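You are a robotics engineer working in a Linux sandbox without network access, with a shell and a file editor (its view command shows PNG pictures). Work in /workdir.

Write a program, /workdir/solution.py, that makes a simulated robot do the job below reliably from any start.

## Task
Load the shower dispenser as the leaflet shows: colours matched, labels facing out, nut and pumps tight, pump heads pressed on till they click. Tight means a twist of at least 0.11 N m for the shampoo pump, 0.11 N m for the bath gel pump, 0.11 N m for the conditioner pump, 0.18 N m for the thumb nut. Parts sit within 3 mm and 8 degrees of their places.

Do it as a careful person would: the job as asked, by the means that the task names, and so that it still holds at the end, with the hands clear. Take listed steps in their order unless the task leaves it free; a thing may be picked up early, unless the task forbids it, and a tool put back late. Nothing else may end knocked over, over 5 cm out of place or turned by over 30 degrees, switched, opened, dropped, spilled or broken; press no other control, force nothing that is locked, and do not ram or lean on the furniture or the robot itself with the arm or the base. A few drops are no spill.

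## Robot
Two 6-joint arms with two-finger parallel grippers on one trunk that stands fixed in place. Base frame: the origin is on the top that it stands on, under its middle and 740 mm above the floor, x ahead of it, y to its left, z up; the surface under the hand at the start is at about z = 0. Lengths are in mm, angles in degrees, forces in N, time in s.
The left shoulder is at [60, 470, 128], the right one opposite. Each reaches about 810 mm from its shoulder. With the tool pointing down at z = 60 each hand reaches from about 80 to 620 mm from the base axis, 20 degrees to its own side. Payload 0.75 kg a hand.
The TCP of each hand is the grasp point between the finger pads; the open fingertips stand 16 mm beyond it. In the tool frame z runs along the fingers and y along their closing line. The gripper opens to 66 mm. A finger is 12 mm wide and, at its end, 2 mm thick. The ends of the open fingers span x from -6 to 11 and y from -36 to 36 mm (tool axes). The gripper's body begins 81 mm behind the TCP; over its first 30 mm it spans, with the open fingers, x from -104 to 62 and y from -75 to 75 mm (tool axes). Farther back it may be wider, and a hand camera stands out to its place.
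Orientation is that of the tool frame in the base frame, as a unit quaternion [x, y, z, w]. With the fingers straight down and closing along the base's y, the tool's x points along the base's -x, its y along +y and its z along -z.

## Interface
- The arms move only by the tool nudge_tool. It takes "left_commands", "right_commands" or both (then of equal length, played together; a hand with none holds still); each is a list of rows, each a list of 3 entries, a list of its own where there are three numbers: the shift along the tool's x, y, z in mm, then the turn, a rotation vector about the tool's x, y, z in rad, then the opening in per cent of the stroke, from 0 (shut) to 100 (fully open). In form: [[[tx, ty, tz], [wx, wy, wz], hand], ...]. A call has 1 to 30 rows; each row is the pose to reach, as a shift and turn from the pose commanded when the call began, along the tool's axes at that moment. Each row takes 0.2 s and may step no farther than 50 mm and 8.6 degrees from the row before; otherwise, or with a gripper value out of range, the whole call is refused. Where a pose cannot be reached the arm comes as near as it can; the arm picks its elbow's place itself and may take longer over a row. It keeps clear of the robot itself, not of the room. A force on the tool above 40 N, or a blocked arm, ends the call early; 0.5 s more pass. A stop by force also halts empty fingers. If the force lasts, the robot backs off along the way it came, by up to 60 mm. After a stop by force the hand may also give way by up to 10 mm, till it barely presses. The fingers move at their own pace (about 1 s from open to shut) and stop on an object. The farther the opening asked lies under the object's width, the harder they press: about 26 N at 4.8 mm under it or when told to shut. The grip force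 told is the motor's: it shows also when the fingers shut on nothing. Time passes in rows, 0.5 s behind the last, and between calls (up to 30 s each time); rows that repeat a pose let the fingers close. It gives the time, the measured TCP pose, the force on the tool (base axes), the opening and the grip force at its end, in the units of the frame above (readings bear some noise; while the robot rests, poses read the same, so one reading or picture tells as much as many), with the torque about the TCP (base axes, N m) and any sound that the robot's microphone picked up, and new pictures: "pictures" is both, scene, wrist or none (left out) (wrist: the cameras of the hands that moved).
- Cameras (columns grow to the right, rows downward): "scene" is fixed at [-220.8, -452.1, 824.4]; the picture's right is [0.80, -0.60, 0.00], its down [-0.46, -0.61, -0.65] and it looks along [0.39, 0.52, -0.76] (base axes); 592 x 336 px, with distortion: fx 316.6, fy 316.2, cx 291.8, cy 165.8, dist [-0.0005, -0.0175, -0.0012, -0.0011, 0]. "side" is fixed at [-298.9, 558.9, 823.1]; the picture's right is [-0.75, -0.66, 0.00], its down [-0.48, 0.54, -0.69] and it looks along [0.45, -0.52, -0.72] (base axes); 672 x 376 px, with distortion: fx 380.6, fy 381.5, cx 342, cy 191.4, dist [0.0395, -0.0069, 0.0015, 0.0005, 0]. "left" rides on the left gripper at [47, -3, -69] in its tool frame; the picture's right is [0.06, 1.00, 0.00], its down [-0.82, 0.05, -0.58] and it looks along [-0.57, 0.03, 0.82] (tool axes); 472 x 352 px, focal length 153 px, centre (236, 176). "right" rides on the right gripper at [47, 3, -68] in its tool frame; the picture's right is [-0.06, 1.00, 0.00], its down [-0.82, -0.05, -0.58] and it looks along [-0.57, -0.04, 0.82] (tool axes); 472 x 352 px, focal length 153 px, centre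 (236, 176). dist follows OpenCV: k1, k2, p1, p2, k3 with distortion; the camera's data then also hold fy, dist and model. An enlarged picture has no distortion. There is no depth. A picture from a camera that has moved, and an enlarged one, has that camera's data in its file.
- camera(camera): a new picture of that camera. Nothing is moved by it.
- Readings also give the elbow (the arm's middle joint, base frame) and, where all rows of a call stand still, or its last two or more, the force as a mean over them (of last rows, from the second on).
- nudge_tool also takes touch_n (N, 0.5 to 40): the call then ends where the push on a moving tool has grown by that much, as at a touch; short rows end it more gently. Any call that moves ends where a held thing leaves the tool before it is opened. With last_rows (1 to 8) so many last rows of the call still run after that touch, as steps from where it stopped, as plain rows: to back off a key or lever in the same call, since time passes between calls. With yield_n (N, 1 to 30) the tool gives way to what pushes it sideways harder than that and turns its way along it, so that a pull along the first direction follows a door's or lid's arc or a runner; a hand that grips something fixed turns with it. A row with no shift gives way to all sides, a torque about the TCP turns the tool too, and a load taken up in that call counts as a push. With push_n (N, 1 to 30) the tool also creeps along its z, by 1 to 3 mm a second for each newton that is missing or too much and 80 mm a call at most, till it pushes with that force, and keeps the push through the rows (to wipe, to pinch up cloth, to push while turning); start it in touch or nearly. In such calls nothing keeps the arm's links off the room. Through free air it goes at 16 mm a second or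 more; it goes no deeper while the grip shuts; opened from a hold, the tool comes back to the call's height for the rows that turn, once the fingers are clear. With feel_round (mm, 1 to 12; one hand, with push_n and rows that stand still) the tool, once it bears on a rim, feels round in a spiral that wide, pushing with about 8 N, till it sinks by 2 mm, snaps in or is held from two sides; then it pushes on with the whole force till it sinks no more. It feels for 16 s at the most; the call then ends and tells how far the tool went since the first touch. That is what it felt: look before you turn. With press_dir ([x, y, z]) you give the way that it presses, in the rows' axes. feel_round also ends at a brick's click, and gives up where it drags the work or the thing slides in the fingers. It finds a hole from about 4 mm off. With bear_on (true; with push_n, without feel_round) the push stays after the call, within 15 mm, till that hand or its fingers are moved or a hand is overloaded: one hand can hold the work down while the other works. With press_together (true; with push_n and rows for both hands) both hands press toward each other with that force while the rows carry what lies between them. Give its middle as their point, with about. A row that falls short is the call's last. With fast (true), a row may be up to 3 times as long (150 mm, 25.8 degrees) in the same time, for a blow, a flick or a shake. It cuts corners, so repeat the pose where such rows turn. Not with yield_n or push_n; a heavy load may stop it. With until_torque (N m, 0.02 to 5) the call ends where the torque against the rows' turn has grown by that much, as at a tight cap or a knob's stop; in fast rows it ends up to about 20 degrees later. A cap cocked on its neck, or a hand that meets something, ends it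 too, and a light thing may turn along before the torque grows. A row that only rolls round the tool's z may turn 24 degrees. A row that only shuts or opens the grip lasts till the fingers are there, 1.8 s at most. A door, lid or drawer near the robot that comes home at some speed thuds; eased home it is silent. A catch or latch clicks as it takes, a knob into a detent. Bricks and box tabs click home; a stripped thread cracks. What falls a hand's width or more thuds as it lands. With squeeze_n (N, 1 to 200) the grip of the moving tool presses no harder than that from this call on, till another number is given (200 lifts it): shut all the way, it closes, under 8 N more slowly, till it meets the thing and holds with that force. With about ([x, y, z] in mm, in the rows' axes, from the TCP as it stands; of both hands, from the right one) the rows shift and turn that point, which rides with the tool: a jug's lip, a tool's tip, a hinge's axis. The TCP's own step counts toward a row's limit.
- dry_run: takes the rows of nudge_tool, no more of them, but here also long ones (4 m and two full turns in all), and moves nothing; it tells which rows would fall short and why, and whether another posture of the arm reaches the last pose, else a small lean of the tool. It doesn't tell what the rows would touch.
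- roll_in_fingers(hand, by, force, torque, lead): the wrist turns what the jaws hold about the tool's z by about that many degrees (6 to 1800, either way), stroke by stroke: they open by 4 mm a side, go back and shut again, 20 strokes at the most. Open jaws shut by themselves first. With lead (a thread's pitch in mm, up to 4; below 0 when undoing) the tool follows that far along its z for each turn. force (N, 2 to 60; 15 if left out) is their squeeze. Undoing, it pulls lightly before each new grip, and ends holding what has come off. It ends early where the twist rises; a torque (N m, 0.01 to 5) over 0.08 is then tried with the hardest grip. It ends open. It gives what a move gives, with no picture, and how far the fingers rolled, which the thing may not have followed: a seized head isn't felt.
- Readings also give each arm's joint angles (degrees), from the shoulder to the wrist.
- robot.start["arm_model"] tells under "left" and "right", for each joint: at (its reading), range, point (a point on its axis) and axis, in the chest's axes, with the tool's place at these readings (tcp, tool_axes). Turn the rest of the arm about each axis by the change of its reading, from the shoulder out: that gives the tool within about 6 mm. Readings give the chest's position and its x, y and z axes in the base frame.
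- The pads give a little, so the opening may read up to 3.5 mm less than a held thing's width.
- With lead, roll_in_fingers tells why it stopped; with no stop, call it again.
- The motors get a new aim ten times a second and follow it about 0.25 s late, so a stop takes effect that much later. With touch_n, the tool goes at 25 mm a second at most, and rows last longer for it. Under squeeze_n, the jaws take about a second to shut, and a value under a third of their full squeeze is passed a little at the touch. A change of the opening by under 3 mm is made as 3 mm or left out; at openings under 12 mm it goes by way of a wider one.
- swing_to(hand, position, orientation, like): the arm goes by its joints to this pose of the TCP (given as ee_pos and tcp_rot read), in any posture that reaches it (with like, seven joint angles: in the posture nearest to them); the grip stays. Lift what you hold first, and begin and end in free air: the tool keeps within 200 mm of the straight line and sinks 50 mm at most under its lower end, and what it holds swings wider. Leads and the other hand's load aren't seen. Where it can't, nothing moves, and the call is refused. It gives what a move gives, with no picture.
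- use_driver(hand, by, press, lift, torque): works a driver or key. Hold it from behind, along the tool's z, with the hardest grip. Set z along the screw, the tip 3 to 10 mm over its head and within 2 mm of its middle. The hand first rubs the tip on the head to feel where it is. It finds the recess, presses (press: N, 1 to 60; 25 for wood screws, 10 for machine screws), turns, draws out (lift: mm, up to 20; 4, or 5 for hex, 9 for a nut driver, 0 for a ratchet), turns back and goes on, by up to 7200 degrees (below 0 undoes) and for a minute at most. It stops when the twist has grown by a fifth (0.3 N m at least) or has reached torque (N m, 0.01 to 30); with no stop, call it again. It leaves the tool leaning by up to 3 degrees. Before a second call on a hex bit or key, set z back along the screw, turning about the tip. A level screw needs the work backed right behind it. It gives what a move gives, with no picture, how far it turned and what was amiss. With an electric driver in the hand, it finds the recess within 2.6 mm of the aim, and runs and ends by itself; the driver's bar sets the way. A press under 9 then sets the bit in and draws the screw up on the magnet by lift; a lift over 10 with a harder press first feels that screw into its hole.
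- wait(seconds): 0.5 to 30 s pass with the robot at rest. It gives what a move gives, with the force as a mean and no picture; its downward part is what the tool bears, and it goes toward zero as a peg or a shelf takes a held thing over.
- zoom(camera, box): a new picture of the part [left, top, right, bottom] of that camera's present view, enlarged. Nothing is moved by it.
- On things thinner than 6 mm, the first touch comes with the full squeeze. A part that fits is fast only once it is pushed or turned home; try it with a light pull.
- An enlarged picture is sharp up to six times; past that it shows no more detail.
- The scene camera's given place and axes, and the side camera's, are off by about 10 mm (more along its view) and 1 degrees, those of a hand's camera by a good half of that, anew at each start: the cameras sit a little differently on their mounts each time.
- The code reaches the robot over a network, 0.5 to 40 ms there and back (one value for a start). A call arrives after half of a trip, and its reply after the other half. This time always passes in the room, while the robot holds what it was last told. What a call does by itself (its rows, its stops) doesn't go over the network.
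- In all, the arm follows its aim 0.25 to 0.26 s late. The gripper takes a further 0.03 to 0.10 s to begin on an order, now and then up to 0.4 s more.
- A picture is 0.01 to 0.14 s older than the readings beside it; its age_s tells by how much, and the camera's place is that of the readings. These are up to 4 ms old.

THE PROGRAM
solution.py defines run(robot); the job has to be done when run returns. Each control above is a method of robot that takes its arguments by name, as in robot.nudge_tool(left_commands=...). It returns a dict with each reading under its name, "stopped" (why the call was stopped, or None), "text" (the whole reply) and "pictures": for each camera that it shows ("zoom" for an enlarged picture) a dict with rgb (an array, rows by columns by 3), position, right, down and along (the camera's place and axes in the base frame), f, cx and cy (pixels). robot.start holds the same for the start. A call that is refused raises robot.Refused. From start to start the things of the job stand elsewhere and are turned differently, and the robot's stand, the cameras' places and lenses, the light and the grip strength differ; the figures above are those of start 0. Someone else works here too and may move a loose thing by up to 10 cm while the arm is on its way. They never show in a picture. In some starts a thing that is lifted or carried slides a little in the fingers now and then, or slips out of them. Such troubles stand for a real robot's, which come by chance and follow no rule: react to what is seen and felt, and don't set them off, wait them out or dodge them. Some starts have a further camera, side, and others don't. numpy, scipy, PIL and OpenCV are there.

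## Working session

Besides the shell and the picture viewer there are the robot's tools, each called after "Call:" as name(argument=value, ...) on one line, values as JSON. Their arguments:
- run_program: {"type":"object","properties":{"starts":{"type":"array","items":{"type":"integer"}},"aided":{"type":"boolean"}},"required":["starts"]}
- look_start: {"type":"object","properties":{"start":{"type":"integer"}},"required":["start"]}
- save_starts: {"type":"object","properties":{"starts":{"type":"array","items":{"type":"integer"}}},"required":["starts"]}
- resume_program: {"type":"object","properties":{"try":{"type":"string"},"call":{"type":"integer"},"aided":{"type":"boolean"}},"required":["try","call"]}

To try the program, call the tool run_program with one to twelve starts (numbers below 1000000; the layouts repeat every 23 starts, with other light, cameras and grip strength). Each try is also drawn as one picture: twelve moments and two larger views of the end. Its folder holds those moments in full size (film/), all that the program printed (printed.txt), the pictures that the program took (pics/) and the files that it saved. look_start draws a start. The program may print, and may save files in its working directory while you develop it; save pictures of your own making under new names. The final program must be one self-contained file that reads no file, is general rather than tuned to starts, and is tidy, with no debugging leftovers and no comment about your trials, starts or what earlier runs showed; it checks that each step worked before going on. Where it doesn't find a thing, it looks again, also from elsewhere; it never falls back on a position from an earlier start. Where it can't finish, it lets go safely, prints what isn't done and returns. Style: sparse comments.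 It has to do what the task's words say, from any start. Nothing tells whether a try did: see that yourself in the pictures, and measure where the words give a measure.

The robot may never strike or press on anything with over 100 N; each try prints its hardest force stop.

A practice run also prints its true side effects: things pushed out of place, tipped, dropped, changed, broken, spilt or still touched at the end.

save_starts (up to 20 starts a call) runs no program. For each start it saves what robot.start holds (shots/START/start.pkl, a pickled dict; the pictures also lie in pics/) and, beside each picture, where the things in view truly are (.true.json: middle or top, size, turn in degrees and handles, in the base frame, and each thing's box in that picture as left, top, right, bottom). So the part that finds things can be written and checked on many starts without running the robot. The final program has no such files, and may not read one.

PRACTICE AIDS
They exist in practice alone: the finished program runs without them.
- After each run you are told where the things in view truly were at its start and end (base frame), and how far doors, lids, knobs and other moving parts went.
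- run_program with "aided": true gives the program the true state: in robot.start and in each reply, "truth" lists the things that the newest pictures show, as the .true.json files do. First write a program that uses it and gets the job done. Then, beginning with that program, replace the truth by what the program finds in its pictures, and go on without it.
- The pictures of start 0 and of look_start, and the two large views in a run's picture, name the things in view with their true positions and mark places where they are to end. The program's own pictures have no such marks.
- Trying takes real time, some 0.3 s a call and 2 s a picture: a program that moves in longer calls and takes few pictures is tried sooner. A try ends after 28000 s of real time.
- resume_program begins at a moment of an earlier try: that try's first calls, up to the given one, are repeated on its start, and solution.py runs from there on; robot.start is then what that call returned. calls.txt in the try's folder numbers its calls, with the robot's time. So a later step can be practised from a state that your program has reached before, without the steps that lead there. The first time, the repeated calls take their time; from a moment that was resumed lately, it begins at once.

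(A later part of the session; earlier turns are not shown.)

```bash
mkdir -p /workdir/src /workdir/exp; cd /workdir; cat > src/kin.py <<'E'
import numpy as np
from scipy.spatial.transform import Rotation
rad=np.radians; deg=np.degrees
def rot(v): return Rotation.from_rotvec(v).as_matrix()
def rotvec(R): return Rotation.from_matrix(R).as_rotvec()
def rx(a): c,s=np.cos(a),np.sin(a); return np.array([[1,0,0],[0,c,-s],[0,s,c]])
def ry(a): c,s=np.cos(a),np.sin(a); return np.array([[c,0,s],[0,1,0],[-s,0,c]])
def rz(a): c,s=np.cos(a),np.sin(a); return np.array([[c,-s,0],[s,c,0],[0,0,1]])
def pose(p=(0,0,0),R=None):
    T=np.eye(4); T[:3,3]=p
    if R is not None: T[:3,:3]=R
    return T
def inv(T): return pose(-T[:3,:3].T@T[:3,3],T[:3,:3].T)
UP=np.array([59.55,0,300.]); FORE=300.; HAND=199.8
SH={'left':np.array([60,470,128.]),'right':np.array([60,-470,128.])}
SG={'left':-1,'right':1}
def chain(h,q):
    s=SG[h]; R1=rz(s*q[0]); R2=R1@ry(q[1]); e=SH[h]+R2@UP; R3=R2@ry(q[2]); w=e+R3[:,2]*FORE
    R4=R3@rz(s*q[3]); R5=R4@ry(q[4]); R6=R5@rz(s*q[5]); p=w+R6[:,2]*HAND
    ax=np.array([[0,0,s],R1[:,1],R1[:,1],s*R3[:,2],R4[:,1],s*R6[:,2]]); pt=np.array([SH[h],SH[h],e,w,w,w])
    return pose(p,R6),ax,pt
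def fk(h,q): return chain(h,q)[0]
def jac(h,q):
    T,ax,pt=chain(h,q); return np.vstack([np.cross(ax,T[:3,3]-pt).T,ax.T])
def ik(h,T):
    s=SG[h]; w=T[:3,3]-T[:3,2]*HAND-SH[h]; a=np.arctan2(w[1],w[0]); r=np.hypot(w[0],w[1]); d=np.hypot(r,w[2])
    L=np.linalg.norm(UP); k=np.arctan2(UP[0],UP[2]); c=(d*d-L*L-FORE**2)/(2*L*FORE)
    if abs(c)>1: return None
    b=np.arccos(c); q2=np.arctan2(r,w[2])-np.arctan2(FORE*np.sin(b),L+FORE*c)-k; q3=b+k
    M=(rz(a)@ry(q2+q3)).T@T[:3,:3]
    q5=np.arccos(np.clip(M[2,2],-1,1)); q4=np.arctan2(M[1,2],M[0,2]); q6=np.arctan2(M[2,1],-M[2,0])
    return np.array([s*a,q2,q3,s*q4,q5,s*q6])
def reading(r,h): return pose(r[h+'_ee_pos'],Rotation.from_quat(r[h+'_tcp_rot']).as_matrix())
def joints(r,h): return rad(np.delete(r[h+'_joint angles'],2))
def down(yaw,tilt=0): return rz(yaw)@ry(np.pi+tilt)
E
cat > src/devlog.py <<'E'
import pickle,time,cv2,numpy as np
class Log:
    def __init__(s,robot,keep=True):
        s._r=robot; s.start=robot.start; s.Refused=robot.Refused; s.log=[('start',{},robot.start,{})]; s.note={}; s.keep=keep
    def __getattr__(s,n):
        f=getattr(s._r,n)
        def g(**k):
            r=f(**k); s.log.append((n,k,r,dict(s.note))); return r
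        return g
    def save(s,f='log.pkl'): pickle.dump(s.log,open(f,'wb'))
E
cat > exp/e2.py <<'E'
import sys; sys.path.insert(0,'/workdir/src')
from kin import *
from devlog import Log
def run(robot):
    robot=Log(robot); rng=np.random.default_rng(1)
    C={}
    def swing(h,T):
        r=robot.swing_to(hand=h,position=T[:3,3].tolist(),orientation=Rotation.from_matrix(T[:3,:3]).as_quat().tolist(),like=np.insert(deg(ik(h,T)),2,0).tolist()); C[h]=T; robot.log[-1][3].update(h=h,C=T,tag='swing'); show(h,r,'swing'); return r
    def show(h,r,tag):
        T=reading(r,h); q=ik(h,T); qc=ik(h,C[h])
        print(tag,h,r['time_s'],r['stopped'],np.round(T[:3,3]-C[h][:3,3],1),'dq',np.round(deg(q-qc),2),'tau',np.round(jac(h,q).T@np.r_[np.array(r[h+'_ft_force'])/1000,r[h+'_torque']],2),'qc',np.round(deg(qc),1))
    def go(h,T,hold=0,step=30,tag='go'):
        D=inv(C[h])@T; w=rotvec(D[:3,:3]); n=int(max(1,np.ceil(np.linalg.norm(D[:3,3])/step),np.ceil(deg(np.linalg.norm(w))/8)))
        rows=[[(D[:3,3]*i/n).tolist(),(w*i/n).tolist(),100] for i in range(1,n+1)]; rows+=[rows[-1]]*hold
        C[h]=T; robot.note=dict(h=h,C=T,tag=tag)
        r=robot.nudge_tool(**{h+'_commands':rows}); show(h,r,tag); return r
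    try:
        for h,s in(('left',1),('right',-1)):
            home=pose([200,s*250,260],down(0))
            swing(h,home)
            for i in range(30):
                while True:
                    T=pose([rng.uniform(130,260),s*rng.uniform(-40,200),rng.uniform(190,250)],rot(np.r_[rng.normal(0,0.15,2),0])@down(rng.uniform(-1.6,1.6)))
                    q=ik(h,T)
                    if q is not None and q[2]>rad(35) and q[4]<rad(120) and abs(q[5])<rad(160): break
                go(h,T,hold=2)
                if i%10==9:
                    go(h,T,hold=3,tag='hold')
            T=pose([190,s*30,190],down(0)); go(h,T,hold=2)
            for ax in range(3):
                for d in [1]*6+[-1]*12+[1]*6:
                    T=T.copy(); T[ax,3]+=d*1.0; go(h,T,tag='step%d%+d'%(ax,d))
            go(h,home,hold=2); swing(h,home)
    finally: robot.save()
E
cp exp/e2.py solution.py
```

```text
(no output)
```

Call:
run_program(starts=[0])

```text
start 0: the program ran to its end; ended at 288 s after 218 calls; force stops 0; side effects: none; picture: runs/007_start0/film.png
truly, at the start (base frame, mm): square shampoo bottle middle [197.0, 319.0, 63.0], turned -106.0 degrees; square bath gel bottle middle [268.0, 210.0, 63.0], turned -94.0 degrees; square conditioner bottle middle [291.0, 431.0, 63.0], turned -105.0 degrees; locking yoke middle [20.0, 231.0, 3.0], turned -62.0 degrees; thumb nut middle [153.0, -97.0, 8.0], turned -104.0 degrees; shampoo pump middle [220.0, -282.0, 79.0], turned -90.0 degrees; bath gel pump middle [220.0, -158.0, 79.0], turned -90.0 degrees; conditioner pump middle [220.0, -220.0, 79.0], turned -90.0 degrees; shampoo pump head middle [29.0, -199.0, 11.0], turned -122.0 degrees; bath gel pump head middle [-16.0, -275.0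, 11.0], turned -129.0 degrees; conditioner pump head middle [137.0, -191.0, 11.0], turned -110.0 degrees; leaflet middle [464.0, 78.0, 133.0], turned -88.0 degrees
truly, at the end (base frame, mm): square shampoo bottle middle [197.0, 319.0, 63.0], turned -106.0 degrees; square bath gel bottle middle [268.0, 210.0, 63.0], turned -94.0 degrees; square conditioner bottle middle [291.0, 431.0, 63.0], turned -105.0 degrees; locking yoke middle [20.0, 231.0, 3.0], turned -62.0 degrees; thumb nut middle [153.0, -97.0, 8.0], turned -104.0 degrees; shampoo pump middle [220.0, -282.0, 79.0], turned -90.0 degrees; bath gel pump middle [220.0, -158.0, 79.0], turned -90.0 degrees; conditioner pump middle [220.0, -220.0, 79.0], turned -90.0 degrees; shampoo pump head middle [29.0, -199.0, 11.0], turned -122.0 degrees; bath gel pump head middle [-16.0, -275.0, 11.0], turned -129.0 degrees; conditioner pump head middle [137.0, -191.0, 11.0], turned -110.0 degrees; leaflet middle [464.0, 78.0, 133.0], turned -88.0 degrees
9 -0.06  0.07  0.35 -0.12] tau [ 0.25 -0.93 -0.31  0.08  0.34  0.  ] qc [73.5 20.1 69.7 -0.  90.3 73.5]
step2-1 right 275.8 None [-0.2 -0.1 -4.4] dq [-0.02  0.63 -0.13  0.1   0.36 -0.14] tau [-0.67 -0.85 -0.62 -0.3   0.16  0.01] qc [73.5 20.1 69.9 -0.  90.1 73.5]
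step2-1 right 276.5 None [-0.1  0.  -4.9] dq [-0.03  0.66 -0.08  0.1   0.28 -0.15] tau [ 0.22 -1.71 -1.99  0.07 -0.51  0.  ] qc [73.5 20.1 70.1 -0.  89.9 73.5]
step2-1 right 277.2 None [ 0.   0.5 -4.1] dq [-0.04  0.69 -0.27  0.13  0.34 -0.16] tau [-0.21 -1.55 -1.53 -0.1  -0.26 -0.02] qc [73.5 20.1 70.3 -0.  89.7 73.5]
step2-1 right 277.9 None [-0.2  0.2 -4.4] dq [ 0.03  0.68 -0.19 -0.01  0.35 -0.08] tau [ 0.08 -1.4  -1.84  0.03 -0.56  0.02] qc [73.5 20.1 70.4 -0.  89.5 73.5]
step2-1 right 278.7 None [-0.1 -0.1 -4.7] dq [-0.04  0.65 -0.09  0.1   0.31 -0.15] tau [-0.2  -1.5  -1.88 -0.09 -0.53  0.  ] qc [73.5 20.1 70.6 -0.  89.3 73.5]
step2-1 right 279.4 None [-0.5 -1.  -5.8] dq [ 0.01  0.61  0.18  0.04  0.3  -0.11] tau [-0.57 -1.39 -2.32 -0.23 -0.95 -0.01] qc [73.5 20.1 70.8 -0.  89.1 73.5]
step2-1 right 280.1 None [-0.4 -0.6 -4.9] dq [-0.    0.61 -0.    0.07  0.36 -0.12] tau [ 0.35 -1.23 -1.31  0.11 -0.24 -0.01] qc [73.5 20.1 71.  -0.  88.9 73.5]
step2+1 right 280.8 None [-0.4 -0.6 -6. ] dq [-0.    0.62  0.2   0.07  0.16 -0.12] tau [-0.01 -1.19 -1.1   0.03 -0.06  0.01] qc [73.5 20.1 70.8 -0.  89.1 73.5]
step2+1 right 281.6 None [-0.4 -0.6 -7.2] dq [-0.    0.62  0.43  0.07 -0.07 -0.12] tau [-0.11 -0.53 -0.61 -0.04 -0.27  0.01] qc [73.5 20.1 70.6 -0.  89.3 73.5]
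step2+1 right 282.3 None [-0.6 -1.  -8.2] dq [-0.01  0.72  0.47  0.11  0.04 -0.13] tau [ 0.03  1.26  2.8  -0.02  1.46 -0.04] qc [73.5 20.1 70.4 -0.  89.5 73.5]
step2+1 right 283.0 None [-0.7 -1.5 -9.1] dq [-0.02  0.61  0.81  0.11 -0.19 -0.14] tau [-0.13  0.67  2.41 -0.08  1.43 -0.02] qc [73.5 20.1 70.3 -0.  89.7 73.5]
step2+1 right 283.7 None [-0.7 -1.3 -9.1] dq [ 0.    0.73  0.63  0.08 -0.02 -0.11] tau [ 0.02  1.54  3.29 -0.02  1.68 -0.02] qc [73.5 20.1 70.1 -0.  89.9 73.5]
step2+1 right 284.4 None [ -0.7  -1.2 -10. ] dq [ 0.01  0.75  0.77  0.08 -0.18 -0.11] tau [-0.01  0.32  0.84 -0.02  0.42 -0.03] qc [73.5 20.1 69.9 -0.  90.1 73.5]
go right 287.0 None [-0.1  1.7 -7.8] dq [ 0.08  0.66  0.92  0.18 -0.79  0.1 ] tau [-0.03 -0.25 -2.54  0.02 -1.73  0.04] qc [ 57.5 -18.3 102.9  -0.   95.4  57.5]
swing right 287.7 None [-1.6 -0.1 -7.5] dq [0.21 0.72 0.82 0.1  0.02 0.22] tau [0.09 0.85 1.59 0.11 0.07 0.04] qc [ 57.5 -18.3 102.9  -0.   95.4  57.5]
```

```bash
cd /workdir; cut -c1-200 $(ls -d runs/* | tail -1)/printed.txt | head -112
```

```text
swing left 1.2 None [ 1.9 -1.  -4. ] dq [-0.1   1.01 -0.12 -0.17  0.22 -0.01] tau [-0.16 -0.03 -2.48 -0.22 -1.25 -0.01] qc [ 57.5 -18.3 102.9  -0.   95.4  57.5]
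go left 2.7 None [-1.9 -0.2 -1.3] dq [ 0.38  0.23 -0.   -0.12  0.25  0.36] tau [ 0.29 -0.98 -0.96  0.23  0.2   0.03] qc [ 56.1 -12.  109.9  13.   77.4  39.7]
go left 4.7 None [ 1.2 -0.7 -7.5] dq [-0.15  0.99 -0.05  0.1   0.18 -0.36] tau [ 0.46  1.17  3.62  0.29  2.28 -0.02] qc [67.  20.  63.6 -0.8 98.8 73.9]
go left 6.4 None [ 0.4  0.5 -9.5] dq [-0.12  1.05  0.65  0.04 -0.25  0.27] tau [ 0.05 -0.59 -3.47  0.1  -1.75  0.02] qc [71.4 -0.3 94.3 -1.3 91.  53.7]
go left 10.1 None [-1.7  3.1 -6.2] dq [ 0.11  0.18  0.92 -0.26  0.15 -0.2 ] tau [ 0.3   0.71  3.07 -0.05  2.05  0.  ] qc [ 58.1   4.1  86.1   3.5  87.7 144.2]
go left 12.2 None [ 0.6 -0.8 -6.1] dq [ 0.05  1.17 -0.84 -0.13  0.76  0.16] tau [ 0.74  1.99  4.19 -0.42  3.53 -0.01] qc [ 67.3  35.1  39.8  18.4 108.1 149.1]
go left 13.9 None [  0.7  -3.1 -10.5] dq [-0.01  1.83 -0.4   0.01  0.28 -0.09] tau [-0.21 -0.28 -3.58  0.01 -2.27 -0.03] qc [ 78.6   7.1  83.1   0.6  91.4 143.2]
go left 15.7 None [-0.2 -0.1 -8. ] dq [ 0.06  0.55  0.67 -0.09 -0.19  0.41] tau [0.05 1.61 4.03 0.06 2.73 0.03] qc [ 71.4  23.8  54.3   1.1 101.3 118. ]
go left 17.6 None [ 0.2 -1.7 -7.5] dq [-0.25  1.28  0.    0.47  0.11 -0.49] tau [-0.28 -0.19 -3.05 -0.29 -1.71 -0.01] qc [ 78.7  -5.7  96.4  -7.4  90.7 134.1]
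go left 20.9 None [-0.2  0.3 -9.1] dq [ 0.08  0.64  0.59 -0.15 -0.01  0.18] tau [-0.54  2.    4.55 -0.    3.25 -0.01] qc [81.4 27.1 52.1 -8.1 90.9 40.6]
go left 23.0 None [ -0.8  -0.5 -10. ] dq [ 0.36  1.    0.59 -0.41 -0.18  0.23] tau [ 0.01 -0.37 -3.11  0.1  -1.8  -0.02] qc [71.1 -6.5 96.7  6.8 77.2 67. ]
hold left 24.3 None [ -0.7  -0.2 -10.1] dq [ 0.33  0.95  0.66 -0.41 -0.2   0.19] tau [ 0.07  0.07 -2.91  0.07 -1.93 -0.05] qc [71.1 -6.5 96.7  6.8 77.2 67. ]
go left 27.5 None [-0.6  1.7 -7.3] dq [ 0.07  0.3   1.   -0.23 -0.14 -0.25] tau [0.61 0.83 3.52 0.   2.44 0.01] qc [ 62.9  22.6  59.5   6.  103.3 140.8]
go left 31.8 None [ 1.3 -1.9 -8.9] dq [-0.07  1.55 -0.08  0.06  0.17  0.05] tau [ 0.06  0.03 -3.14  0.1  -1.96  0.04] qc [60.2  1.9 87.7 -1.9 97.   7.3]
go left 33.9 None [-0.4  2.  -9.4] dq [-0.14  0.1   1.62  0.27 -0.64 -0.44] tau [-0.06  1.81  4.42  0.11  3.07 -0.  ] qc [71.9 27.8 53.1 -1.9 97.7 57.1]
go left 35.8 None [ 4.1 -1.9 -9.9] dq [-0.44  1.66 -0.15 -0.18  0.02 -0.57] tau [-0.34  0.   -3.08 -0.14 -1.91 -0.08] qc [ 73.5  -5.5 100.2   6.4  74.4  59.7]
go left 38.0 None [-1.1  0.9 -8.4] dq [-0.06  0.34  1.26  0.29 -0.5   0.21] tau [ 0.09  0.62  3.25  0.2   2.01 -0.02] qc [ 63.8  16.4  66.7  -1.7 107.7   7.7]
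go left 41.7 None [-1.4  2.6 -7.4] dq [-0.02  0.28  0.92  0.1   0.16 -0.2 ] tau [ 0.28  1.21  3.81  0.13  2.93 -0.03] qc [ 64.7  24.4  60.4   3.6  90.4 113.1]
go left 44.2 None [ 1.2  2.6 -7.8] dq [-0.23  0.08  1.33 -0.   -0.4   0.17] tau [-0.07  1.39  3.8  -0.27  2.91  0.03] qc [69.1 28.  53.2  6.  94.5 61.7]
go left 46.3 None [ 1.1  1.7 -5.9] dq [-0.27  0.79  0.11 -0.12  0.6   0.13] tau [-0.51 -0.33 -3.39  0.14 -1.91 -0.02] qc [ 55.2 -13.4 106.2  17.   73.2  28. ]
go left 48.4 None [ 0.2  3.5 -8. ] dq [-0.09 -0.06  1.54 -0.03 -0.55 -0.15] tau [0.11 1.07 3.68 0.27 2.28 0.02] qc [81.  16.4 72.6 -3.2 83.2 95.2]
go left 51.0 None [-1.5 -3.7 -8.9] dq [ 0.38  1.42 -0.12  0.17  0.17  0.34] tau [ 0.46 -0.71 -3.6   0.11 -2.   -0.01] qc [ 61.8   0.5  88.   -5.7  86.8 138.4]
hold left 52.3 None [-1.6 -3.5 -8.9] dq [ 0.44  1.4  -0.08  0.06  0.18  0.4 ] tau [-0.24  0.06 -3.26 -0.17 -2.18  0.02] qc [ 61.8   0.5  88.   -5.7  86.8 138.4]
go left 56.8 None [-0.6  4.2 -6.8] dq [-0.1   0.05  1.18 -0.26 -0.15  0.38] tau [ 0.49  0.8   3.44 -0.38  1.93  0.01] qc [60.4 10.3 84.6 15.6 83.3 -8.5]
go left 58.3 None [ 1.6 -1.6 -9.4] dq [-0.16  1.25  0.34  0.07 -0.52 -0.13] tau [-0.16 -0.18 -3.03  0.16 -2.16  0.01] qc [64.7 -2.  96.4  4.2 85.4  0.1]
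go left 60.4 None [-2.   5.7 -6.6] dq [-0.24 -0.3   1.5   0.43  0.06 -0.21] tau [-0.06  1.07  3.55  0.21  2.34  0.03] qc [66.2 11.4 79.9 -3.5 77.2 46.9]
go left 63.0 None [ 0.4 -0.6 -4.5] dq [-0.    1.15 -0.46 -0.07  0.82 -0.14] tau [-0.23 -0.23 -3.15 -0.1  -1.81 -0.08] qc [ 67.8 -17.6 113.1   7.4  67.5 101.5]
go left 64.9 None [-1.3  1.7 -7.9] dq [ 0.05  0.17  1.26  0.05 -0.38  0.48] tau [-0.02  1.14  3.67  0.01  2.35 -0.02] qc [67.8 19.8 62.9  1.1 97.1 68.7]
go left 66.6 None [ -1.1  -0.2 -11.9] dq [0.08 1.16 0.67 0.15 0.06 0.01] tau [ 0.25  0.04 -3.16 -0.05 -2.23  0.02] qc [84.3  3.3 82.8 -9.5 87.9 73.7]
go left 69.7 None [ 1.6 -0.5 -5.8] dq [-0.09  1.22 -0.14 -0.19  0.19 -0.53] tau [-0.35  0.22 -2.74  0.41 -1.65  0.  ] qc [ 55.8  -6.  107.9  24.9  86.2 116.4]
go left 74.6 None [ 0.1 -0.7 -8.3] dq [ 0.08  1.18  0.17 -0.07  0.18  0.25] tau [ 0.03  0.15 -2.71  0.1  -1.73 -0.04] qc [ 60.4  -9.1 101.3   8.   77.  -27.5]
go left 78.2 None [ 0.4  3.5 -7.5] dq [-0.3  -0.06  1.45  0.35 -0.52 -0.35] tau [-0.61  1.25  3.58  0.31  1.95 -0.01] qc [ 79.3  13.8  74.7 -13.7  89.2  90.6]
go left 80.1 None [ 1.7 -2.1 -9. ] dq [ 0.01  1.3   0.17 -0.23 -0.33  0.24] tau [-0.48  0.42 -3.02 -0.06 -2.36  0.06] qc [ 64.3  10.7  79.7   9.3 111.2  84.7]
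hold left 81.4 None [ 1.5 -1.9 -9. ] dq [ 0.02  1.25  0.25 -0.22 -0.35  0.25] tau [-0.7   0.36 -2.9  -0.21 -2.2   0.02] qc [ 64.3  10.7  79.7   9.3 111.2  84.7]
go left 83.3 None [-0.1  2.  -3.6] dq [-0.08  0.68 -0.35  0.05  1.11  0.26] tau [0.35 0.74 3.57 0.29 2.74 0.04] qc [73.5 20.1 69.9 -0.  90.1 73.5]
step0+1 left 84.0 None [-0.8  1.  -3.8] dq [ 0.02  0.77 -0.44  0.08  1.01  0.25] tau [-0.03  0.11  1.94  0.1   1.73  0.01] qc [73.4 20.1 69.8 -0.  90.1 73.4]
step0+1 left 84.8 None [-0.9  0.2 -3.8] dq [ 0.02  0.68 -0.31  0.18  0.64  0.25] tau [ 0.09 -1.34 -1.26  0.15 -0.15 -0.  ] qc [73.3 20.2 69.7 -0.  90.1 73.3]
step0+1 left 85.5 None [-1.8  0.3 -3.9] dq [ 0.13  0.6  -0.17  0.18  0.58  0.36] tau [ 0.29 -0.97 -0.6   0.26  0.18  0.03] qc [73.2 20.2 69.6 -0.  90.2 73.2]
step0+1 left 86.2 None [-1.   0.9 -4.1] dq [ 0.01  0.52 -0.01  0.17  0.5   0.24] tau [-0.2  -0.43 -0.17  0.02  0.22  0.03] qc [73.1 20.3 69.5 -0.  90.2 73.1]
step0+1 left 86.9 None [-1.9  0.9 -4.2] dq [0.12 0.46 0.09 0.17 0.45 0.35] tau [ 0.39 -1.02 -0.58  0.24  0.2  -0.01] qc [72.9 20.4 69.4 -0.  90.2 72.9]
step0+1 left 87.7 None [-2.1  1.  -4.4] dq [0.14 0.43 0.18 0.17 0.4  0.25] tau [-0.02 -0.43  0.84  0.06  1.08  0.03] qc [72.8 20.4 69.3 -0.  90.3 72.8]
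step0-1 left 88.4 None [-0.8  1.1 -4.5] dq [-0.02  0.49  0.11  0.17  0.41  0.21] tau [ 0.17 -0.3   0.47  0.18  0.74  0.02] qc [72.9 20.4 69.4 -0.  90.2 72.9]
step0-1 left 89.1 None [ 0.3  1.  -4.6] dq [-0.15  0.59 -0.02  0.17  0.44  0.08] tau [-0.59 -0.61 -0.36 -0.16  0.18 -0.01] qc [73.1 20.3 69.5 -0.  90.2 73.1]
step0-1 left 89.8 None [ 0.6  0.7 -4.7] dq [-0.17  0.67 -0.12  0.17  0.47 -0.06] tau [ 0.12 -0.93 -0.36  0.14  0.33 -0.04] qc [73.2 20.2 69.6 -0.  90.2 73.2]
step0-1 left 90.5 None [ 0.7  0.3 -4.8] dq [-0.17  0.76 -0.24  0.17  0.49 -0.05] tau [-0.04 -1.01 -0.33  0.04  0.39 -0.02] qc [73.3 20.2 69.7 -0.  90.1 73.3]
step0-1 left 91.3 None [ 0.4 -0.1 -4.8] dq [-0.12  0.82 -0.34  0.18  0.53 -0.01] tau [-0.22 -1.16 -1.98 -0.01 -0.86  0.01] qc [73.4 20.1 69.8 -0.  90.1 73.4]
step0-1 left 92.0 None [ 0.2 -0.4 -4.9] dq [-0.04  0.85 -0.36  0.07  0.49  0.07] tau [ 0.12 -1.49 -2.1   0.1  -0.74 -0.04] qc [73.5 20.1 69.9 -0.  90.1 73.5]
step0-1 left 92.7 None [ 0.1  0.1 -6.1] dq [-0.02  0.91 -0.22  0.01  0.51  0.21] tau [ 0.01 -1.37 -2.34  0.09 -1.03 -0.  ] qc [73.7 20.  70.  -0.  90.  73.7]
step0-1 left 93.4 None [ 0.7  0.3 -7.1] dq [-0.09  0.99 -0.15 -0.02  0.47  0.14] tau [-0.05 -1.27 -2.88  0.08 -1.52  0.01] qc [73.8 19.9 70.1 -0.  90.  73.8]
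step0-1 left 94.1 None [ 1.6  0.4 -7.5] dq [-0.2   1.02 -0.13 -0.02  0.41  0.03] tau [ 0.04 -1.52 -2.75  0.09 -1.31 -0.01] qc [73.9 19.9 70.2 -0.  90.  73.9]
step0-1 left 94.9 None [ 1.   0.1 -7.8] dq [-0.12  1.05 -0.11 -0.02  0.37 -0.  ] tau [-0.17 -0.8  -1.58 -0.01 -0.77 -0.03] qc [74.  19.8 70.2 -0.  89.9 74. ]
step0-1 left 95.6 None [ 1.6 -0.1 -7.6] dq [-0.18  1.13 -0.27 -0.02  0.45 -0.07] tau [-0.31 -0.72 -2.66 -0.03 -1.62 -0.  ] qc [74.1 19.7 70.3 -0.  89.9 74.1]
step0-1 left 96.3 None [ 1.1 -0.3 -8.1] dq [-0.12  1.14 -0.19 -0.01  0.36 -0.  ] tau [-0.56 -0.67 -1.74 -0.18 -0.93 -0.02] qc [74.3 19.7 70.4 -0.  89.9 74.3]
step0+1 left 97.0 None [ 0.1 -0.3 -8.1] dq [ 0.    1.08 -0.1  -0.01  0.33  0.12] tau [ 0.02 -0.96 -2.12  0.07 -1.18 -0.01] qc [74.1 19.7 70.3 -0.  89.9 74.1]
step0+1 left 97.7 None [-1.   0.  -8.5] dq [0.09 1.06 0.01 0.07 0.38 0.21] tau [-0.08 -1.13 -3.2   0.03 -1.91 -0.02] qc [74.  19.8 70.2 -0.  89.9 74. ]
step0+1 left 98.5 None [-2.   0.1 -8.6] dq [0.21 0.98 0.15 0.07 0.32 0.32] tau [-0.37 -1.13 -2.4  -0.1  -1.22  0.03] qc [73.9 19.9 70.2 -0.  90.  73.9]
step0+1 left 99.2 None [-2.1  0.3 -8.8] dq [0.21 0.93 0.26 0.06 0.25 0.44] tau [-0.03  0.18 -0.47  0.08 -0.52  0.01] qc [73.8 19.9 70.1 -0.  90.  73.8]
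step0+1 left 99.9 None [-3.   0.3 -8.7] dq [0.32 0.88 0.33 0.06 0.24 0.55] tau [ 0.66  0.68  0.67  0.32  0.09 -0.  ] qc [73.7 20.  70.  -0.  90.  73.7]
step0+1 left 100.6 None [-1.6  1.  -8.4] dq [0.13 0.81 0.37 0.06 0.27 0.36] tau [0.21 0.98 1.89 0.19 1.02 0.04] qc [73.5 20.1 69.9 -0.  90.1 73.5]
step1+1 left 101.3 None [-1.3  0.  -8.3] dq [ 0.13  1.04 -0.    0.06  0.41  0.36] tau [ 0.12  0.03 -0.44  0.11 -0.34  0.01] qc [73.5 19.8 70.2 -0.  90.  73.5]
step1+1 left 102.1 None [-1.3 -0.9 -8.4] dq [ 0.21  1.21 -0.23 -0.05  0.44  0.44] tau [ 0.2  -0.63 -2.06  0.16 -1.24 -0.  ] qc [73.5 19.6 70.5 -0.  89.9 73.5]
step1+1 left 102.8 None [ -0.9  -0.8 -11.2] dq [ 0.14  1.42 -0.01 -0.01  0.26  0.37] tau [-0.23 -0.99 -3.37 -0.05 -2.07 -0.  ] qc [73.4 19.4 70.8 -0.  89.7 73.4]
step1+1 left 103.5 None [ -0.5  -1.3 -11.8] dq [ 0.13  1.63 -0.22 -0.04  0.37  0.36] tau [ 0.66 -0.56 -3.4   0.36 -2.29 -0.  ] qc [73.4 19.2 71.1 -0.  89.6 73.4]
step1+1 left 104.2 None [ -0.7  -1.2 -12.9] dq [ 0.11  1.71 -0.13  0.03  0.34  0.34] tau [ 0.06 -0.74 -3.96  0.11 -2.66  0.03] qc [73.4 19.  71.5 -0.  89.5 73.4]
step1+1 left 105.0 None [ -1.   -1.7 -14.2] dq [ 0.18  1.89 -0.15  0.    0.29  0.41] tau [ 0.09 -0.54 -4.09  0.11 -2.88 -0.  ] qc [73.3 18.8 71.8 -0.  89.4 73.3]
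step1-1 left 105.7 None [ -1.   -0.6 -14.2] dq [0.14 1.66 0.2  0.   0.17 0.37] tau [ 0.6   0.26 -2.71  0.3  -2.17 -0.  ] qc [73.4 19.  71.5 -0.  89.5 73.4]
step1-1 left 106.4 None [ -0.9   0.4 -14. ] dq [ 0.09  1.46  0.47 -0.    0.1   0.32] tau [ 0.3   0.73  0.41  0.22 -0.04  0.03] qc [73.4 19.2 71.1 -0.  89.6 73.4]
step1-1 left 107.1 None [ -0.7   1.2 -13.5] dq [ 0.04  1.3   0.61 -0.    0.12  0.27] tau [-0.02  2.09  2.16  0.09  0.43  0.03] qc [73.4 19.4 70.8 -0.  89.7 73.4]
step1-1 left 107.8 None [ -0.7   1.6 -12.6] dq [0.01 1.13 0.7  0.03 0.09 0.24] tau [-0.17  1.49  1.97 -0.03  0.76  0.02] qc [73.5 19.6 70.5 -0.  89.9 73.5]
step1-1 left 108.6 None [ -0.5   2.1 -11.8] dq [ 0.    0.92  0.86 -0.04 -0.    0.23] tau [-0.19  1.73  2.91 -0.07  1.28 -0.01] qc [73.5 19.8 70.2 -0.  90.  73.5]
step1-1 left 109.3 None [ -0.5   3.  -10.9] dq [-0.04  0.64  1.11 -0.01 -0.09  0.19] tau [-0.27  1.26  2.84 -0.06  1.48 -0.01] qc [73.5 20.1 69.9 -0.  90.1 73.5]
step1-1 left 110.0 None [ 0.   2.4 -8.1] dq [-0.14  0.45  0.87  0.12 -0.09  0.09] tau [0.09 0.93 3.2  0.09 1.94 0.05] qc [73.6 20.3 69.5 -0.  90.2 73.6]
step1-1 left 110.7 None [ 0.2  2.9 -6.4] dq [-0.18  0.35  0.69  0.12  0.19  0.05] tau [-0.24  1.5   4.   -0.03  2.39  0.02] qc [73.6 20.5 69.2 -0.  90.3 73.6]
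step1-1 left 111.4 None [ 0.4  3.  -6.9] dq [-0.2   0.34  0.8   0.12  0.09  0.03] tau [-0.08  1.15  3.91 -0.03  2.42 -0.01] qc [73.6 20.7 68.9 -0.  90.4 73.6]
step1-1 left 112.2 None [ 0.2  2.1 -7. ] dq [-0.1   0.49  0.59  0.01  0.12  0.01] tau [-0.21  0.79  3.6  -0.06  2.39 -0.02] qc [73.7 20.9 68.6 -0.  90.5 73.7]
step1-1 left 112.9 None [ 0.4  2.5 -7.1] dq [-0.14  0.42  0.72  0.01  0.06  0.09] tau [-0.12  1.52  3.95 -0.02  2.29 -0.05] qc [73.7 21.1 68.2 -0.  90.6 73.7]
step1-1 left 113.6 None [ 0.3  2.4 -7.1] dq [-0.12  0.43  0.7   0.01  0.07  0.11] tau [-0.54  1.77  4.13 -0.21  2.37 -0.02] qc [73.7 21.3 67.9 -0.  90.8 73.7]
step1+1 left 114.3 None [ 0.3  1.4 -7. ] dq [-0.09  0.64  0.35  0.01  0.21  0.14] tau [ 0.06  0.88  2.4   0.03  1.45 -0.03] qc [73.7 21.1 68.2 -0.  90.6 73.7]
step1+1 left 115.0 None [ 0.3  0.3 -7. ] dq [-0.05  0.88 -0.02  0.01  0.33  0.07] tau [ 0.04 -0.58 -0.9   0.06 -0.39 -0.01] qc [73.7 20.9 68.6 -0.  90.5 73.7]
step1+1 left 115.8 None [ 0.3 -0.6 -7.1] dq [-0.02  1.07 -0.29  0.01  0.42  0.1 ] tau [ 0.13 -1.12 -2.15  0.1  -1.06  0.01] qc [73.6 20.7 68.9 -0.  90.4 73.6]
step1+1 left 116.5 None [ 0.1 -0.2 -9.4] dq [ 0.02  1.15  0.03 -0.05  0.24  0.25] tau [ 0.03 -1.16 -2.91  0.04 -1.63 -0.  ] qc [73.6 20.5 69.2 -0.  90.3 73.6]
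step1+1 left 117.2 None [ -0.1  -0.4 -12.2] dq [-0.    1.49  0.04  0.07  0.27  0.23] tau [ 0.07 -0.64 -3.37  0.06 -2.29 -0.02] qc [73.6 20.3 69.5 -0.  90.2 73.6]
step1+1 left 117.9 None [ -0.2  -1.2 -12.5] dq [ 0.04  1.66 -0.15  0.07  0.3   0.27] tau [-0.14 -0.71 -3.24  0.01 -2.19  0.03] qc [73.5 20.1 69.9 -0.  90.1 73.5]
step2+1 left 118.7 None [ -0.3  -0.9 -13.4] dq [ 0.1   1.65  0.04 -0.07  0.2   0.33] tau [-0.26  0.92 -0.29 -0.09 -0.92 -0.01] qc [73.5 20.1 69.7 -0.  90.3 73.5]
step2+1 left 119.4 None [ -0.6  -0.5 -14.1] dq [0.07 1.57 0.3  0.04 0.05 0.3 ] tau [ 0.1   0.76 -1.31  0.05 -1.68 -0.04] qc [73.5 20.1 69.5 -0.  90.5 73.5]
step2+1 left 120.1 None [ -0.6   0.3 -15. ] dq [ 0.06  1.48  0.61  0.   -0.06  0.29] tau [-0.12  1.39  0.41 -0.02 -0.6   0.01] qc [73.5 20.1 69.3 -0.  90.7 73.5]
step2+1 left 120.8 None [ -0.6   0.3 -15.8] dq [ 0.06  1.48  0.77  0.   -0.21  0.29] tau [-0.37  1.14 -0.83 -0.14 -1.47  0.01] qc [73.5 20.1 69.1 -0.  90.8 73.5]
step2+1 left 121.5 None [ -0.9   0.8 -16.8] dq [ 0.11  1.52  0.9  -0.06 -0.17  0.33] tau [-0.01  1.63  0.73  0.05 -0.47  0.04] qc [73.5 20.1 68.9 -0.  91.  73.5]
step2+1 left 122.3 None [ -0.9   1.4 -17.3] dq [ 0.05  1.49  1.04  0.02 -0.14  0.28] tau [ 0.21  2.55  1.77  0.14 -0.09 -0.01] qc [73.5 20.1 68.7 -0.  91.2 73.5]
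step2-1 left 123.0 None [ -0.9   1.4 -16. ] dq [0.05 1.49 0.79 0.02 0.11 0.28] tau [ 0.01  2.2   1.36  0.06 -0.26  0.01] qc [73.5 20.1 68.9 -0.  91.  73.5]
step2-1 left 123.7 None [ -1.    1.5 -14.7] dq [0.05 1.39 0.7  0.05 0.19 0.27] tau [-0.13  1.26  0.19 -0.01 -0.48  0.01] qc [73.5 20.1 69.1 -0.  90.8 73.5]
step2-1 left 124.4 None [ -0.8   1.1 -13.6] dq [ 0.07  1.38  0.51 -0.03  0.26  0.3 ] tau [ 0.05  0.92 -0.17  0.04 -0.47 -0.01] qc [73.5 20.1 69.3 -0.  90.7 73.5]
step2-1 left 125.1 None [ -0.6  -0.1 -12.7] dq [ 0.11  1.45  0.21 -0.07  0.23  0.34] tau [ 0.23  0.24 -0.74  0.13 -0.56 -0.01] qc [73.5 20.1 69.5 -0.  90.5 73.5]
step2-1 left 125.9 None [ -0.6  -0.1 -11.6] dq [ 0.11  1.45  0.   -0.07  0.44  0.34] tau [ 0.11  0.44 -0.53  0.12 -0.51  0.02] qc [73.5 20.1 69.7 -0.  90.3 73.5]
step2-1 left 126.6 None [ -0.3  -0.6 -10.4] dq [ 0.06  1.41 -0.16 -0.01  0.43  0.29] tau [-0.5  -0.49 -2.51 -0.19 -1.64  0.02] qc [73.5 20.1 69.9 -0.  90.1 73.5]
step2-1 left 127.3 None [ -0.4  -0.8 -10.1] dq [ 0.08  1.45 -0.28 -0.01  0.5   0.31] tau [-0.12 -0.77 -3.08 -0.02 -1.95  0.01] qc [73.5 20.1 70.1 -0.  89.9 73.5]
step2-1 left 128.0 None [ -0.3  -0.7 -10.1] dq [ 0.1   1.33 -0.1  -0.09  0.3   0.33] tau [-0.07 -0.77 -3.16  0.   -2.02 -0.  ] qc [73.5 20.1 70.3 -0.  89.7 73.5]
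step2-1 left 128.8 None [-0.2 -0.8 -9.2] dq [ 0.09  1.35 -0.31 -0.09  0.49  0.32] tau [ 0.12 -1.09 -3.44  0.11 -2.09 -0.01] qc [73.5 20.1 70.4 -0.  89.5 73.5]
step2-1 left 129.5 None [ -0.3  -0.3 -10.7] dq [ 0.    1.39 -0.08  0.1   0.39  0.23] tau [-0.25 -0.68 -3.25 -0.08 -2.16  0.01] qc [73.5 20.1 70.6 -0.  89.3 73.5]
step2-1 left 130.2 None [ -0.4  -0.3 -11. ] dq [ 0.02  1.39 -0.02  0.1   0.33  0.24] tau [-0.06 -0.81 -3.36 -0.05 -2.17 -0.02] qc [73.5 20.1 70.8 -0.  89.1 73.5]
step2-1 left 130.9 None [ -0.6   0.  -11.6] dq [0.03 1.33 0.19 0.1  0.18 0.25] tau [ 0.32 -0.52 -3.19  0.15 -2.16 -0.01] qc [73.5 20.1 71.  -0.  88.9 73.5]
step2+1 left 131.6 None [ -0.6   0.1 -12.6] dq [ 0.03  1.31  0.41  0.1  -0.02  0.25] tau [-0.06  0.8  -0.97  0.01 -1.31  0.01] qc [73.5 20.1 70.8 -0.  89.1 73.5]
step2+1 left 132.3 None [ -0.7   0.4 -13.5] dq [ 0.04  1.33  0.56  0.07 -0.07  0.27] tau [-0.01  0.96 -0.3  -0.02 -0.95  0.  ] qc [73.5 20.1 70.6 -0.  89.3 73.5]
step2+1 left 133.1 None [ -0.8   0.6 -14.2] dq [ 0.11  1.34  0.67 -0.07 -0.12  0.34] tau [-0.04  1.1   0.25  0.01 -0.6   0.05] qc [73.5 20.1 70.4 -0.  89.5 73.5]
step2+1 left 133.8 None [ -0.9   1.1 -15. ] dq [ 0.11  1.31  0.87 -0.1  -0.18  0.35] tau [ 0.41  1.14 -0.16  0.22 -0.92 -0.01] qc [73.5 20.1 70.3 -0.  89.7 73.5]
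step2+1 left 134.5 None [ -1.    1.9 -15.8] dq [ 0.07  1.24  1.13 -0.03 -0.23  0.3 ] tau [ 0.15  1.78  1.29  0.08 -0.1  -0.  ] qc [73.5 20.1 70.1 -0.  89.9 73.5]
step2+1 left 135.2 None [ -0.8   1.8 -15.2] dq [ 0.04  1.26  0.99 -0.03 -0.11  0.27] tau [ 0.03  2.09  1.96  0.03  0.31 -0.  ] qc [73.5 20.1 69.9 -0.  90.1 73.5]
go left 137.8 None [-0.5 -1.2 -5.8] dq [ 0.22  0.59  0.6   0.02 -0.36  0.45] tau [ 0.22 -0.3  -2.83  0.19 -1.81 -0.  ] qc [ 57.5 -18.3 102.9  -0.   95.4  57.5]
swing left 138.5 None [-0.8 -0.2 -5.7] dq [ 0.22  0.63  0.55 -0.06  0.    0.44] tau [ 0.03  0.6   1.01  0.06 -0.07 -0.03] qc [ 57.5 -18.3 102.9  -0.   95.4  57.5]
swing right 140.1 None [ 2.   0.9 -4. ] dq [-0.25  0.98 -0.09 -0.01  0.19 -0.14] tau [-0.1  -0.04 -2.48 -0.09 -1.23 -0.06] qc [ 57.5 -18.3 102.9  -0.   95.4  57.5]
go right 142.0 None [ 2.6 -4.  -5.6] dq [-0.44  0.13  1.02 -0.45 -0.25 -0.35] tau [ 0.29  0.74  3.21 -0.28  1.37  0.03] qc [ 65.7   6.9  87.9  10.2 101.7  59. ]
go right 143.9 None [ 0.2 -5.7 -6.8] dq [-0.34 -0.15  1.51  0.06 -0.02  0.04] tau [-0.1   0.72  2.78  0.19  1.97  0.  ] qc [68.5 11.8 75.1 -5.3 93.2 36.2]
```

```bash
cd /workdir; cat > tmp/tri.py <<'E'
import json,numpy as np
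def cam(f): return {k:np.array(v) for k,v in json.load(open(f)).items()}
def ray(c,u,v):
    d=c['right']*(u-c['cx'])/c['f']+c['down']*(v-c['cy'])/c['f']+c['along']; return c['position'],d/np.linalg.norm(d)
def tri(rs):
    A=sum(np.eye(3)-np.outer(d,d) for o,d in rs); b=sum((np.eye(3)-np.outer(d,d))@o for o,d in rs); p=np.linalg.solve(A,b)
    return p.round(1),[round(np.linalg.norm(np.cross(p-o,d)),1) for o,d in rs]
a=cam('runs/004_start1/pics/007_zoom.json'); b=cam('runs/004_start1/pics/012_zoom.json')
for n,p,q in [('stud',(453,46),(1305,1296)),('post top',(451,68),(1307,1322)),('screw BL',(307,31),(1156,1647)),('screw BR',(613,364),(1424,1299)),('screw FR',(451,483),(1599,1384)),('corner BR',(647,371),(1417,1277)),('corner BL',(312,9),(1123,1660))]:
    print(n,tri([ray(a,p[0]/1.5,p[1]/1.5),ray(b,(q[0]-1008)/1.5,(q[1]-1134)/1.5)]))
E
python3 tmp/tri.py
cat > exp/e3.py <<'E'
import sys; sys.path.insert(0,'/workdir/src')
from kin import *
from devlog import Log
def run(robot):
    robot=Log(robot); rng=np.random.default_rng(2)
    C={}
    pump=[t for t in robot.start['truth'] if t['name']=='conditioner pump'][0]['centre']
    B=np.array([190,pump[1]+265,30.])
    def swing(h,T):
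        r=robot.swing_to(hand=h,position=T[:3,3].tolist(),orientation=Rotation.from_matrix(T[:3,:3]).as_quat().tolist(),like=np.insert(deg(ik(h,T)),2,0).tolist()); C[h]=T; return r
    def go(h,T,hold=0,step=45,g=100):
        D=inv(C[h])@T; w=rotvec(D[:3,:3]); n=int(max(1,np.ceil(np.linalg.norm(D[:3,3])/step),np.ceil(deg(np.linalg.norm(w))/8)))
        rows=[[(D[:3,3]*i/n).tolist(),(w*i/n).tolist(),g] for i in range(1,n+1)]; rows+=[rows[-1]]*hold
        C[h]=T; robot.note=dict(h=h,C=T)
        return robot.nudge_tool(**{h+'_commands':rows})
    def zoomat(c,p,pts):
        d=pts-p['position']; u=p['cx']+p['f']*(d@p['right'])/(d@p['along']); v=p['cy']+p['f']*(d@p['down'])/(d@p['along'])
        H,W=p['rgb'].shape[:2]
        return robot.zoom(camera=c,box=[max(0,u.min()),max(0,v.min()),min(W,u.max()),min(H,v.max())])
    box=np.array([[x,y,0] for x in(-80,80) for y in(-140,140)]+[[45,0,150]])+[B[0],B[1],0]
    try:
        for h,s in(('left',1),('right',-1)): swing(h,pose([260,s*330,270],down(0)))
        for c in('scene','side'):
            p=robot.start['pictures'][c]; zoomat(c,p,box)
        for h,s in(('left',1),('right',-1)):
            home=C[h]
            for i in range(22):
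                while True:
                    T=pose([rng.uniform(110,280),B[1]+s*rng.uniform(-20,260),rng.uniform(185,280)],rot(np.r_[rng.normal(0,0.25,2),0])@down(rng.uniform(-2.2,2.2)))
                    q=ik(h,T)
                    if q is None or q[2]<rad(30) or q[4]>rad(120) or abs(q[5])>rad(160): continue
                    if np.linalg.norm(rotvec(C[h][:3,:3].T@T[:3,:3]))>2.6 or abs(q[5]-ik(h,C[h])[5])>2.8: continue
                    b=(inv(T)@np.r_[B,1])[:3]-[47,0,-69]; b/=np.linalg.norm(b)
                    dn=b@[-0.82,0,-0.58]/(b@[-0.57,0,0.82]); 
                    if b@[-0.57,0,0.82]>0.6 and -0.8<dn<-0.35 and abs(b[1])<0.55: break
                go(h,T,hold=1)
                p=robot.camera(camera=h)['pictures'][h]
                zoomat(h,p,box)
            go(h,home,hold=1)
            for g in(100,70,45,25,0):
                go(h,home,hold=4,g=g); robot.camera(camera=h); robot.zoom(camera=h,box=[156,100,316,220])
            go(h,home,hold=4)
    finally: robot.save()
E
cp exp/e3.py solution.py
```

```text
stud (array([206.9, -40. , 142.7]), [np.float64(2.9), np.float64(2.9)])
post top (array([206.6, -39.8, 127.4]), [np.float64(2.7), np.float64(2.7)])
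screw BL (array([214.1,  59.4,  27.6]), [np.float64(3.1), np.float64(3.1)])
screw BR (array([ 214.2, -137.3,   26.3]), [np.float64(3.9), np.float64(3.9)])
screw FR (array([ 131.3, -137.4,   27.2]), [np.float64(3.1), np.float64(3.1)])
corner BR (array([ 223.7, -147.1,   24. ]), [np.float64(3.9), np.float64(3.9)])
corner BL (array([223.7,  68.9,  23.7]), [np.float64(2.6), np.float64(2.6)])
```

Call:
run_program(starts=[0,1,9], aided=true)

```text
start 0: the program ran to its end; ended at 137 s after 170 calls; force stops 0; side effects: none; picture: runs/008_start0/film.png
truly, at the start (base frame, mm): square shampoo bottle middle [197.0, 319.0, 63.0], turned -106.0 degrees; square bath gel bottle middle [268.0, 210.0, 63.0], turned -94.0 degrees; square conditioner bottle middle [291.0, 431.0, 63.0], turned -105.0 degrees; locking yoke middle [20.0, 231.0, 3.0], turned -62.0 degrees; thumb nut middle [153.0, -97.0, 8.0], turned -104.0 degrees; shampoo pump middle [220.0, -282.0, 79.0], turned -90.0 degrees; bath gel pump middle [220.0, -158.0, 79.0], turned -90.0 degrees; conditioner pump middle [220.0, -220.0, 79.0], turned -90.0 degrees; shampoo pump head middle [29.0, -199.0, 11.0], turned -122.0 degrees; bath gel pump head middle [-16.0, -275.0, 11.0], turned -129.0 degrees; conditioner pump head middle [137.0, -191.0, 11.0], turned -110.0 degrees; leaflet middle [464.0, 78.0, 133.0], turned -88.0 degrees
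truly, at the end (base frame, mm): square shampoo bottle middle [197.0, 319.0, 63.0], turned -106.0 degrees; square bath gel bottle middle [268.0, 210.0, 63.0], turned -94.0 degrees; square conditioner bottle middle [291.0, 431.0, 63.0], turned -105.0 degrees; locking yoke middle [20.0, 231.0, 3.0], turned -62.0 degrees; thumb nut middle [153.0, -97.0, 8.0], turned -104.0 degrees; shampoo pump middle [220.0, -282.0, 79.0], turned -90.0 degrees; bath gel pump middle [220.0, -158.0, 79.0], turned -90.0 degrees; conditioner pump middle [220.0, -220.0, 79.0], turned -90.0 degrees; shampoo pump head middle [29.0, -199.0, 11.0], turned -122.0 degrees; bath gel pump head middle [-16.0, -275.0, 11.0], turned -129.0 degrees; conditioner pump head middle [137.0, -191.0, 11.0], turned -110.0 degrees; leaflet middle [464.0, 78.0, 133.0], turned -88.0 degrees

start 1: the program ran to its end; ended at 136 s after 170 calls; force stops 0; side effects: none; picture: runs/008_start1/film.png
truly, at the start (base frame, mm): square shampoo bottle middle [191.0, 221.0, 63.0], turned -109.0 degrees; square bath gel bottle middle [259.0, 119.0, 63.0], turned -99.0 degrees; square conditioner bottle middle [303.0, 280.0, 63.0], turned -105.0 degrees; locking yoke middle [53.0, 175.0, 17.0], turned -95.0 degrees; thumb nut middle [27.0, -285.0, 8.0], turned -60.0 degrees; shampoo pump middle [220.0, -382.0, 79.0], turned -90.0 degrees; bath gel pump middle [220.0, -258.0, 79.0], turned -90.0 degrees; conditioner pump middle [220.0, -320.0, 79.0], turned -90.0 degrees; shampoo pump head middle [136.0, -288.0, 11.0], turned -71.0 degrees; bath gel pump head middle [138.0, -361.0, 11.0], turned -57.0 degrees; conditioner pump head middle [-4.0, -159.0, 11.0], turned -117.0 degrees
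truly, at the end (base frame, mm): square shampoo bottle middle [191.0, 221.0, 63.0], turned -109.0 degrees; square bath gel bottle middle [259.0, 119.0, 63.0], turned -99.0 degrees; square conditioner bottle middle [303.0, 280.0, 63.0], turned -105.0 degrees; locking yoke middle [53.0, 175.0, 17.0], turned -95.0 degrees; thumb nut middle [27.0, -285.0, 8.0], turned -60.0 degrees; shampoo pump middle [220.0, -382.0, 79.0], turned -90.0 degrees; bath gel pump middle [220.0, -258.0, 79.0], turned -90.0 degrees; conditioner pump middle [220.0, -320.0, 79.0], turned -90.0 degrees; shampoo pump head middle [136.0, -288.0, 11.0], turned -71.0 degrees; bath gel pump head middle [138.0, -361.0, 11.0], turned -57.0 degrees; conditioner pump head middle [-4.0, -159.0, 11.0], turned -117.0 degrees; leaflet middle [456.0, -58.0, 133.0], turned -82.0 degrees

start 9: the program ran to its end; ended at 142 s after 170 calls; force stops 0; side effects: none; picture: runs/008_start9/film.png
truly, at the start (base frame, mm): square shampoo bottle middle [244.0, 281.0, 63.0], turned -104.0 degrees; square bath gel bottle middle [271.0, 191.0, 63.0], turned -98.0 degrees; square conditioner bottle middle [176.0, 387.0, 63.0], turned -57.0 degrees; locking yoke middle [106.0, 265.0, 13.0], turned -89.0 degrees; thumb nut middle [23.0, -94.0, 8.0], turned -68.0 degrees; shampoo pump middle [220.0, -332.0, 79.0], turned -90.0 degrees; bath gel pump middle [220.0, -208.0, 79.0], turned -90.0 degrees; conditioner pump middle [220.0, -270.0, 79.0], turned -90.0 degrees; shampoo pump head middle [74.0, -260.0, 11.0], turned -83.0 degrees; bath gel pump head middle [-27.0, -329.0, 11.0], turned -89.0 degrees; conditioner pump head middle [23.0, -151.0, 11.0], turned -81.0 degrees; leaflet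 middle [429.0, 1.0, 133.0], turned -95.0 degrees
truly, at the end (base frame, mm): square shampoo bottle middle [244.0, 281.0, 63.0], turned -104.0 degrees; square bath gel bottle middle [271.0, 191.0, 63.0], turned -98.0 degrees; square conditioner bottle middle [176.0, 387.0, 63.0], turned -57.0 degrees; locking yoke middle [106.0, 265.0, 13.0], turned -89.0 degrees; thumb nut middle [23.0, -94.0, 8.0], turned -68.0 degrees; shampoo pump middle [220.0, -332.0, 79.0], turned -90.0 degrees; bath gel pump middle [220.0, -208.0, 79.0], turned -90.0 degrees; conditioner pump middle [220.0, -270.0, 79.0], turned -90.0 degrees; shampoo pump head middle [74.0, -260.0, 11.0], turned -83.0 degrees; bath gel pump head middle [-27.0, -329.0, 11.0], turned -89.0 degrees; conditioner pump head middle [23.0, -151.0, 11.0], turned -81.0 degrees; leaflet middle [429.0, 1.0, 133.0], turned -95.0 degrees
```

```bash
cd /workdir; ls -la --time-style=full-iso runs/00[89]*/ runs/01*/ | grep -E "runs|log.pkl|solution|film.png"
```

```text
runs/008_start0/:
-rw-r--r--  1 agent agent  1216266 1970-01-01 00:00:00.000000000 +0000 film.png
-rw-r--r--  1 agent agent 58061267 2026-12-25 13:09:43.637578191 +0000 log.pkl
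-rw-r--r--  1 agent agent     2527 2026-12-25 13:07:27.499024904 +0000 solution.py
runs/008_start1/:
-rw-r--r--  1 agent agent  1195015 1970-01-01 00:00:00.000000000 +0000 film.png
-rw-r--r--  1 agent agent 58060770 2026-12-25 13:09:42.661578155 +0000 log.pkl
-rw-r--r--  1 agent agent     2527 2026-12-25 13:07:24.376214730 +0000 solution.py
runs/008_start9/:
-rw-r--r--  1 agent agent  1207937 1970-01-01 00:00:00.000000000 +0000 film.png
-rw-r--r--  1 agent agent 58060964 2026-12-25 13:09:52.009578497 +0000 log.pkl
-rw-r--r--  1 agent agent     2527 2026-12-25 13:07:31.142231517 +0000 solution.pyls: cannot access 'runs/01*/': No such file or directory
```

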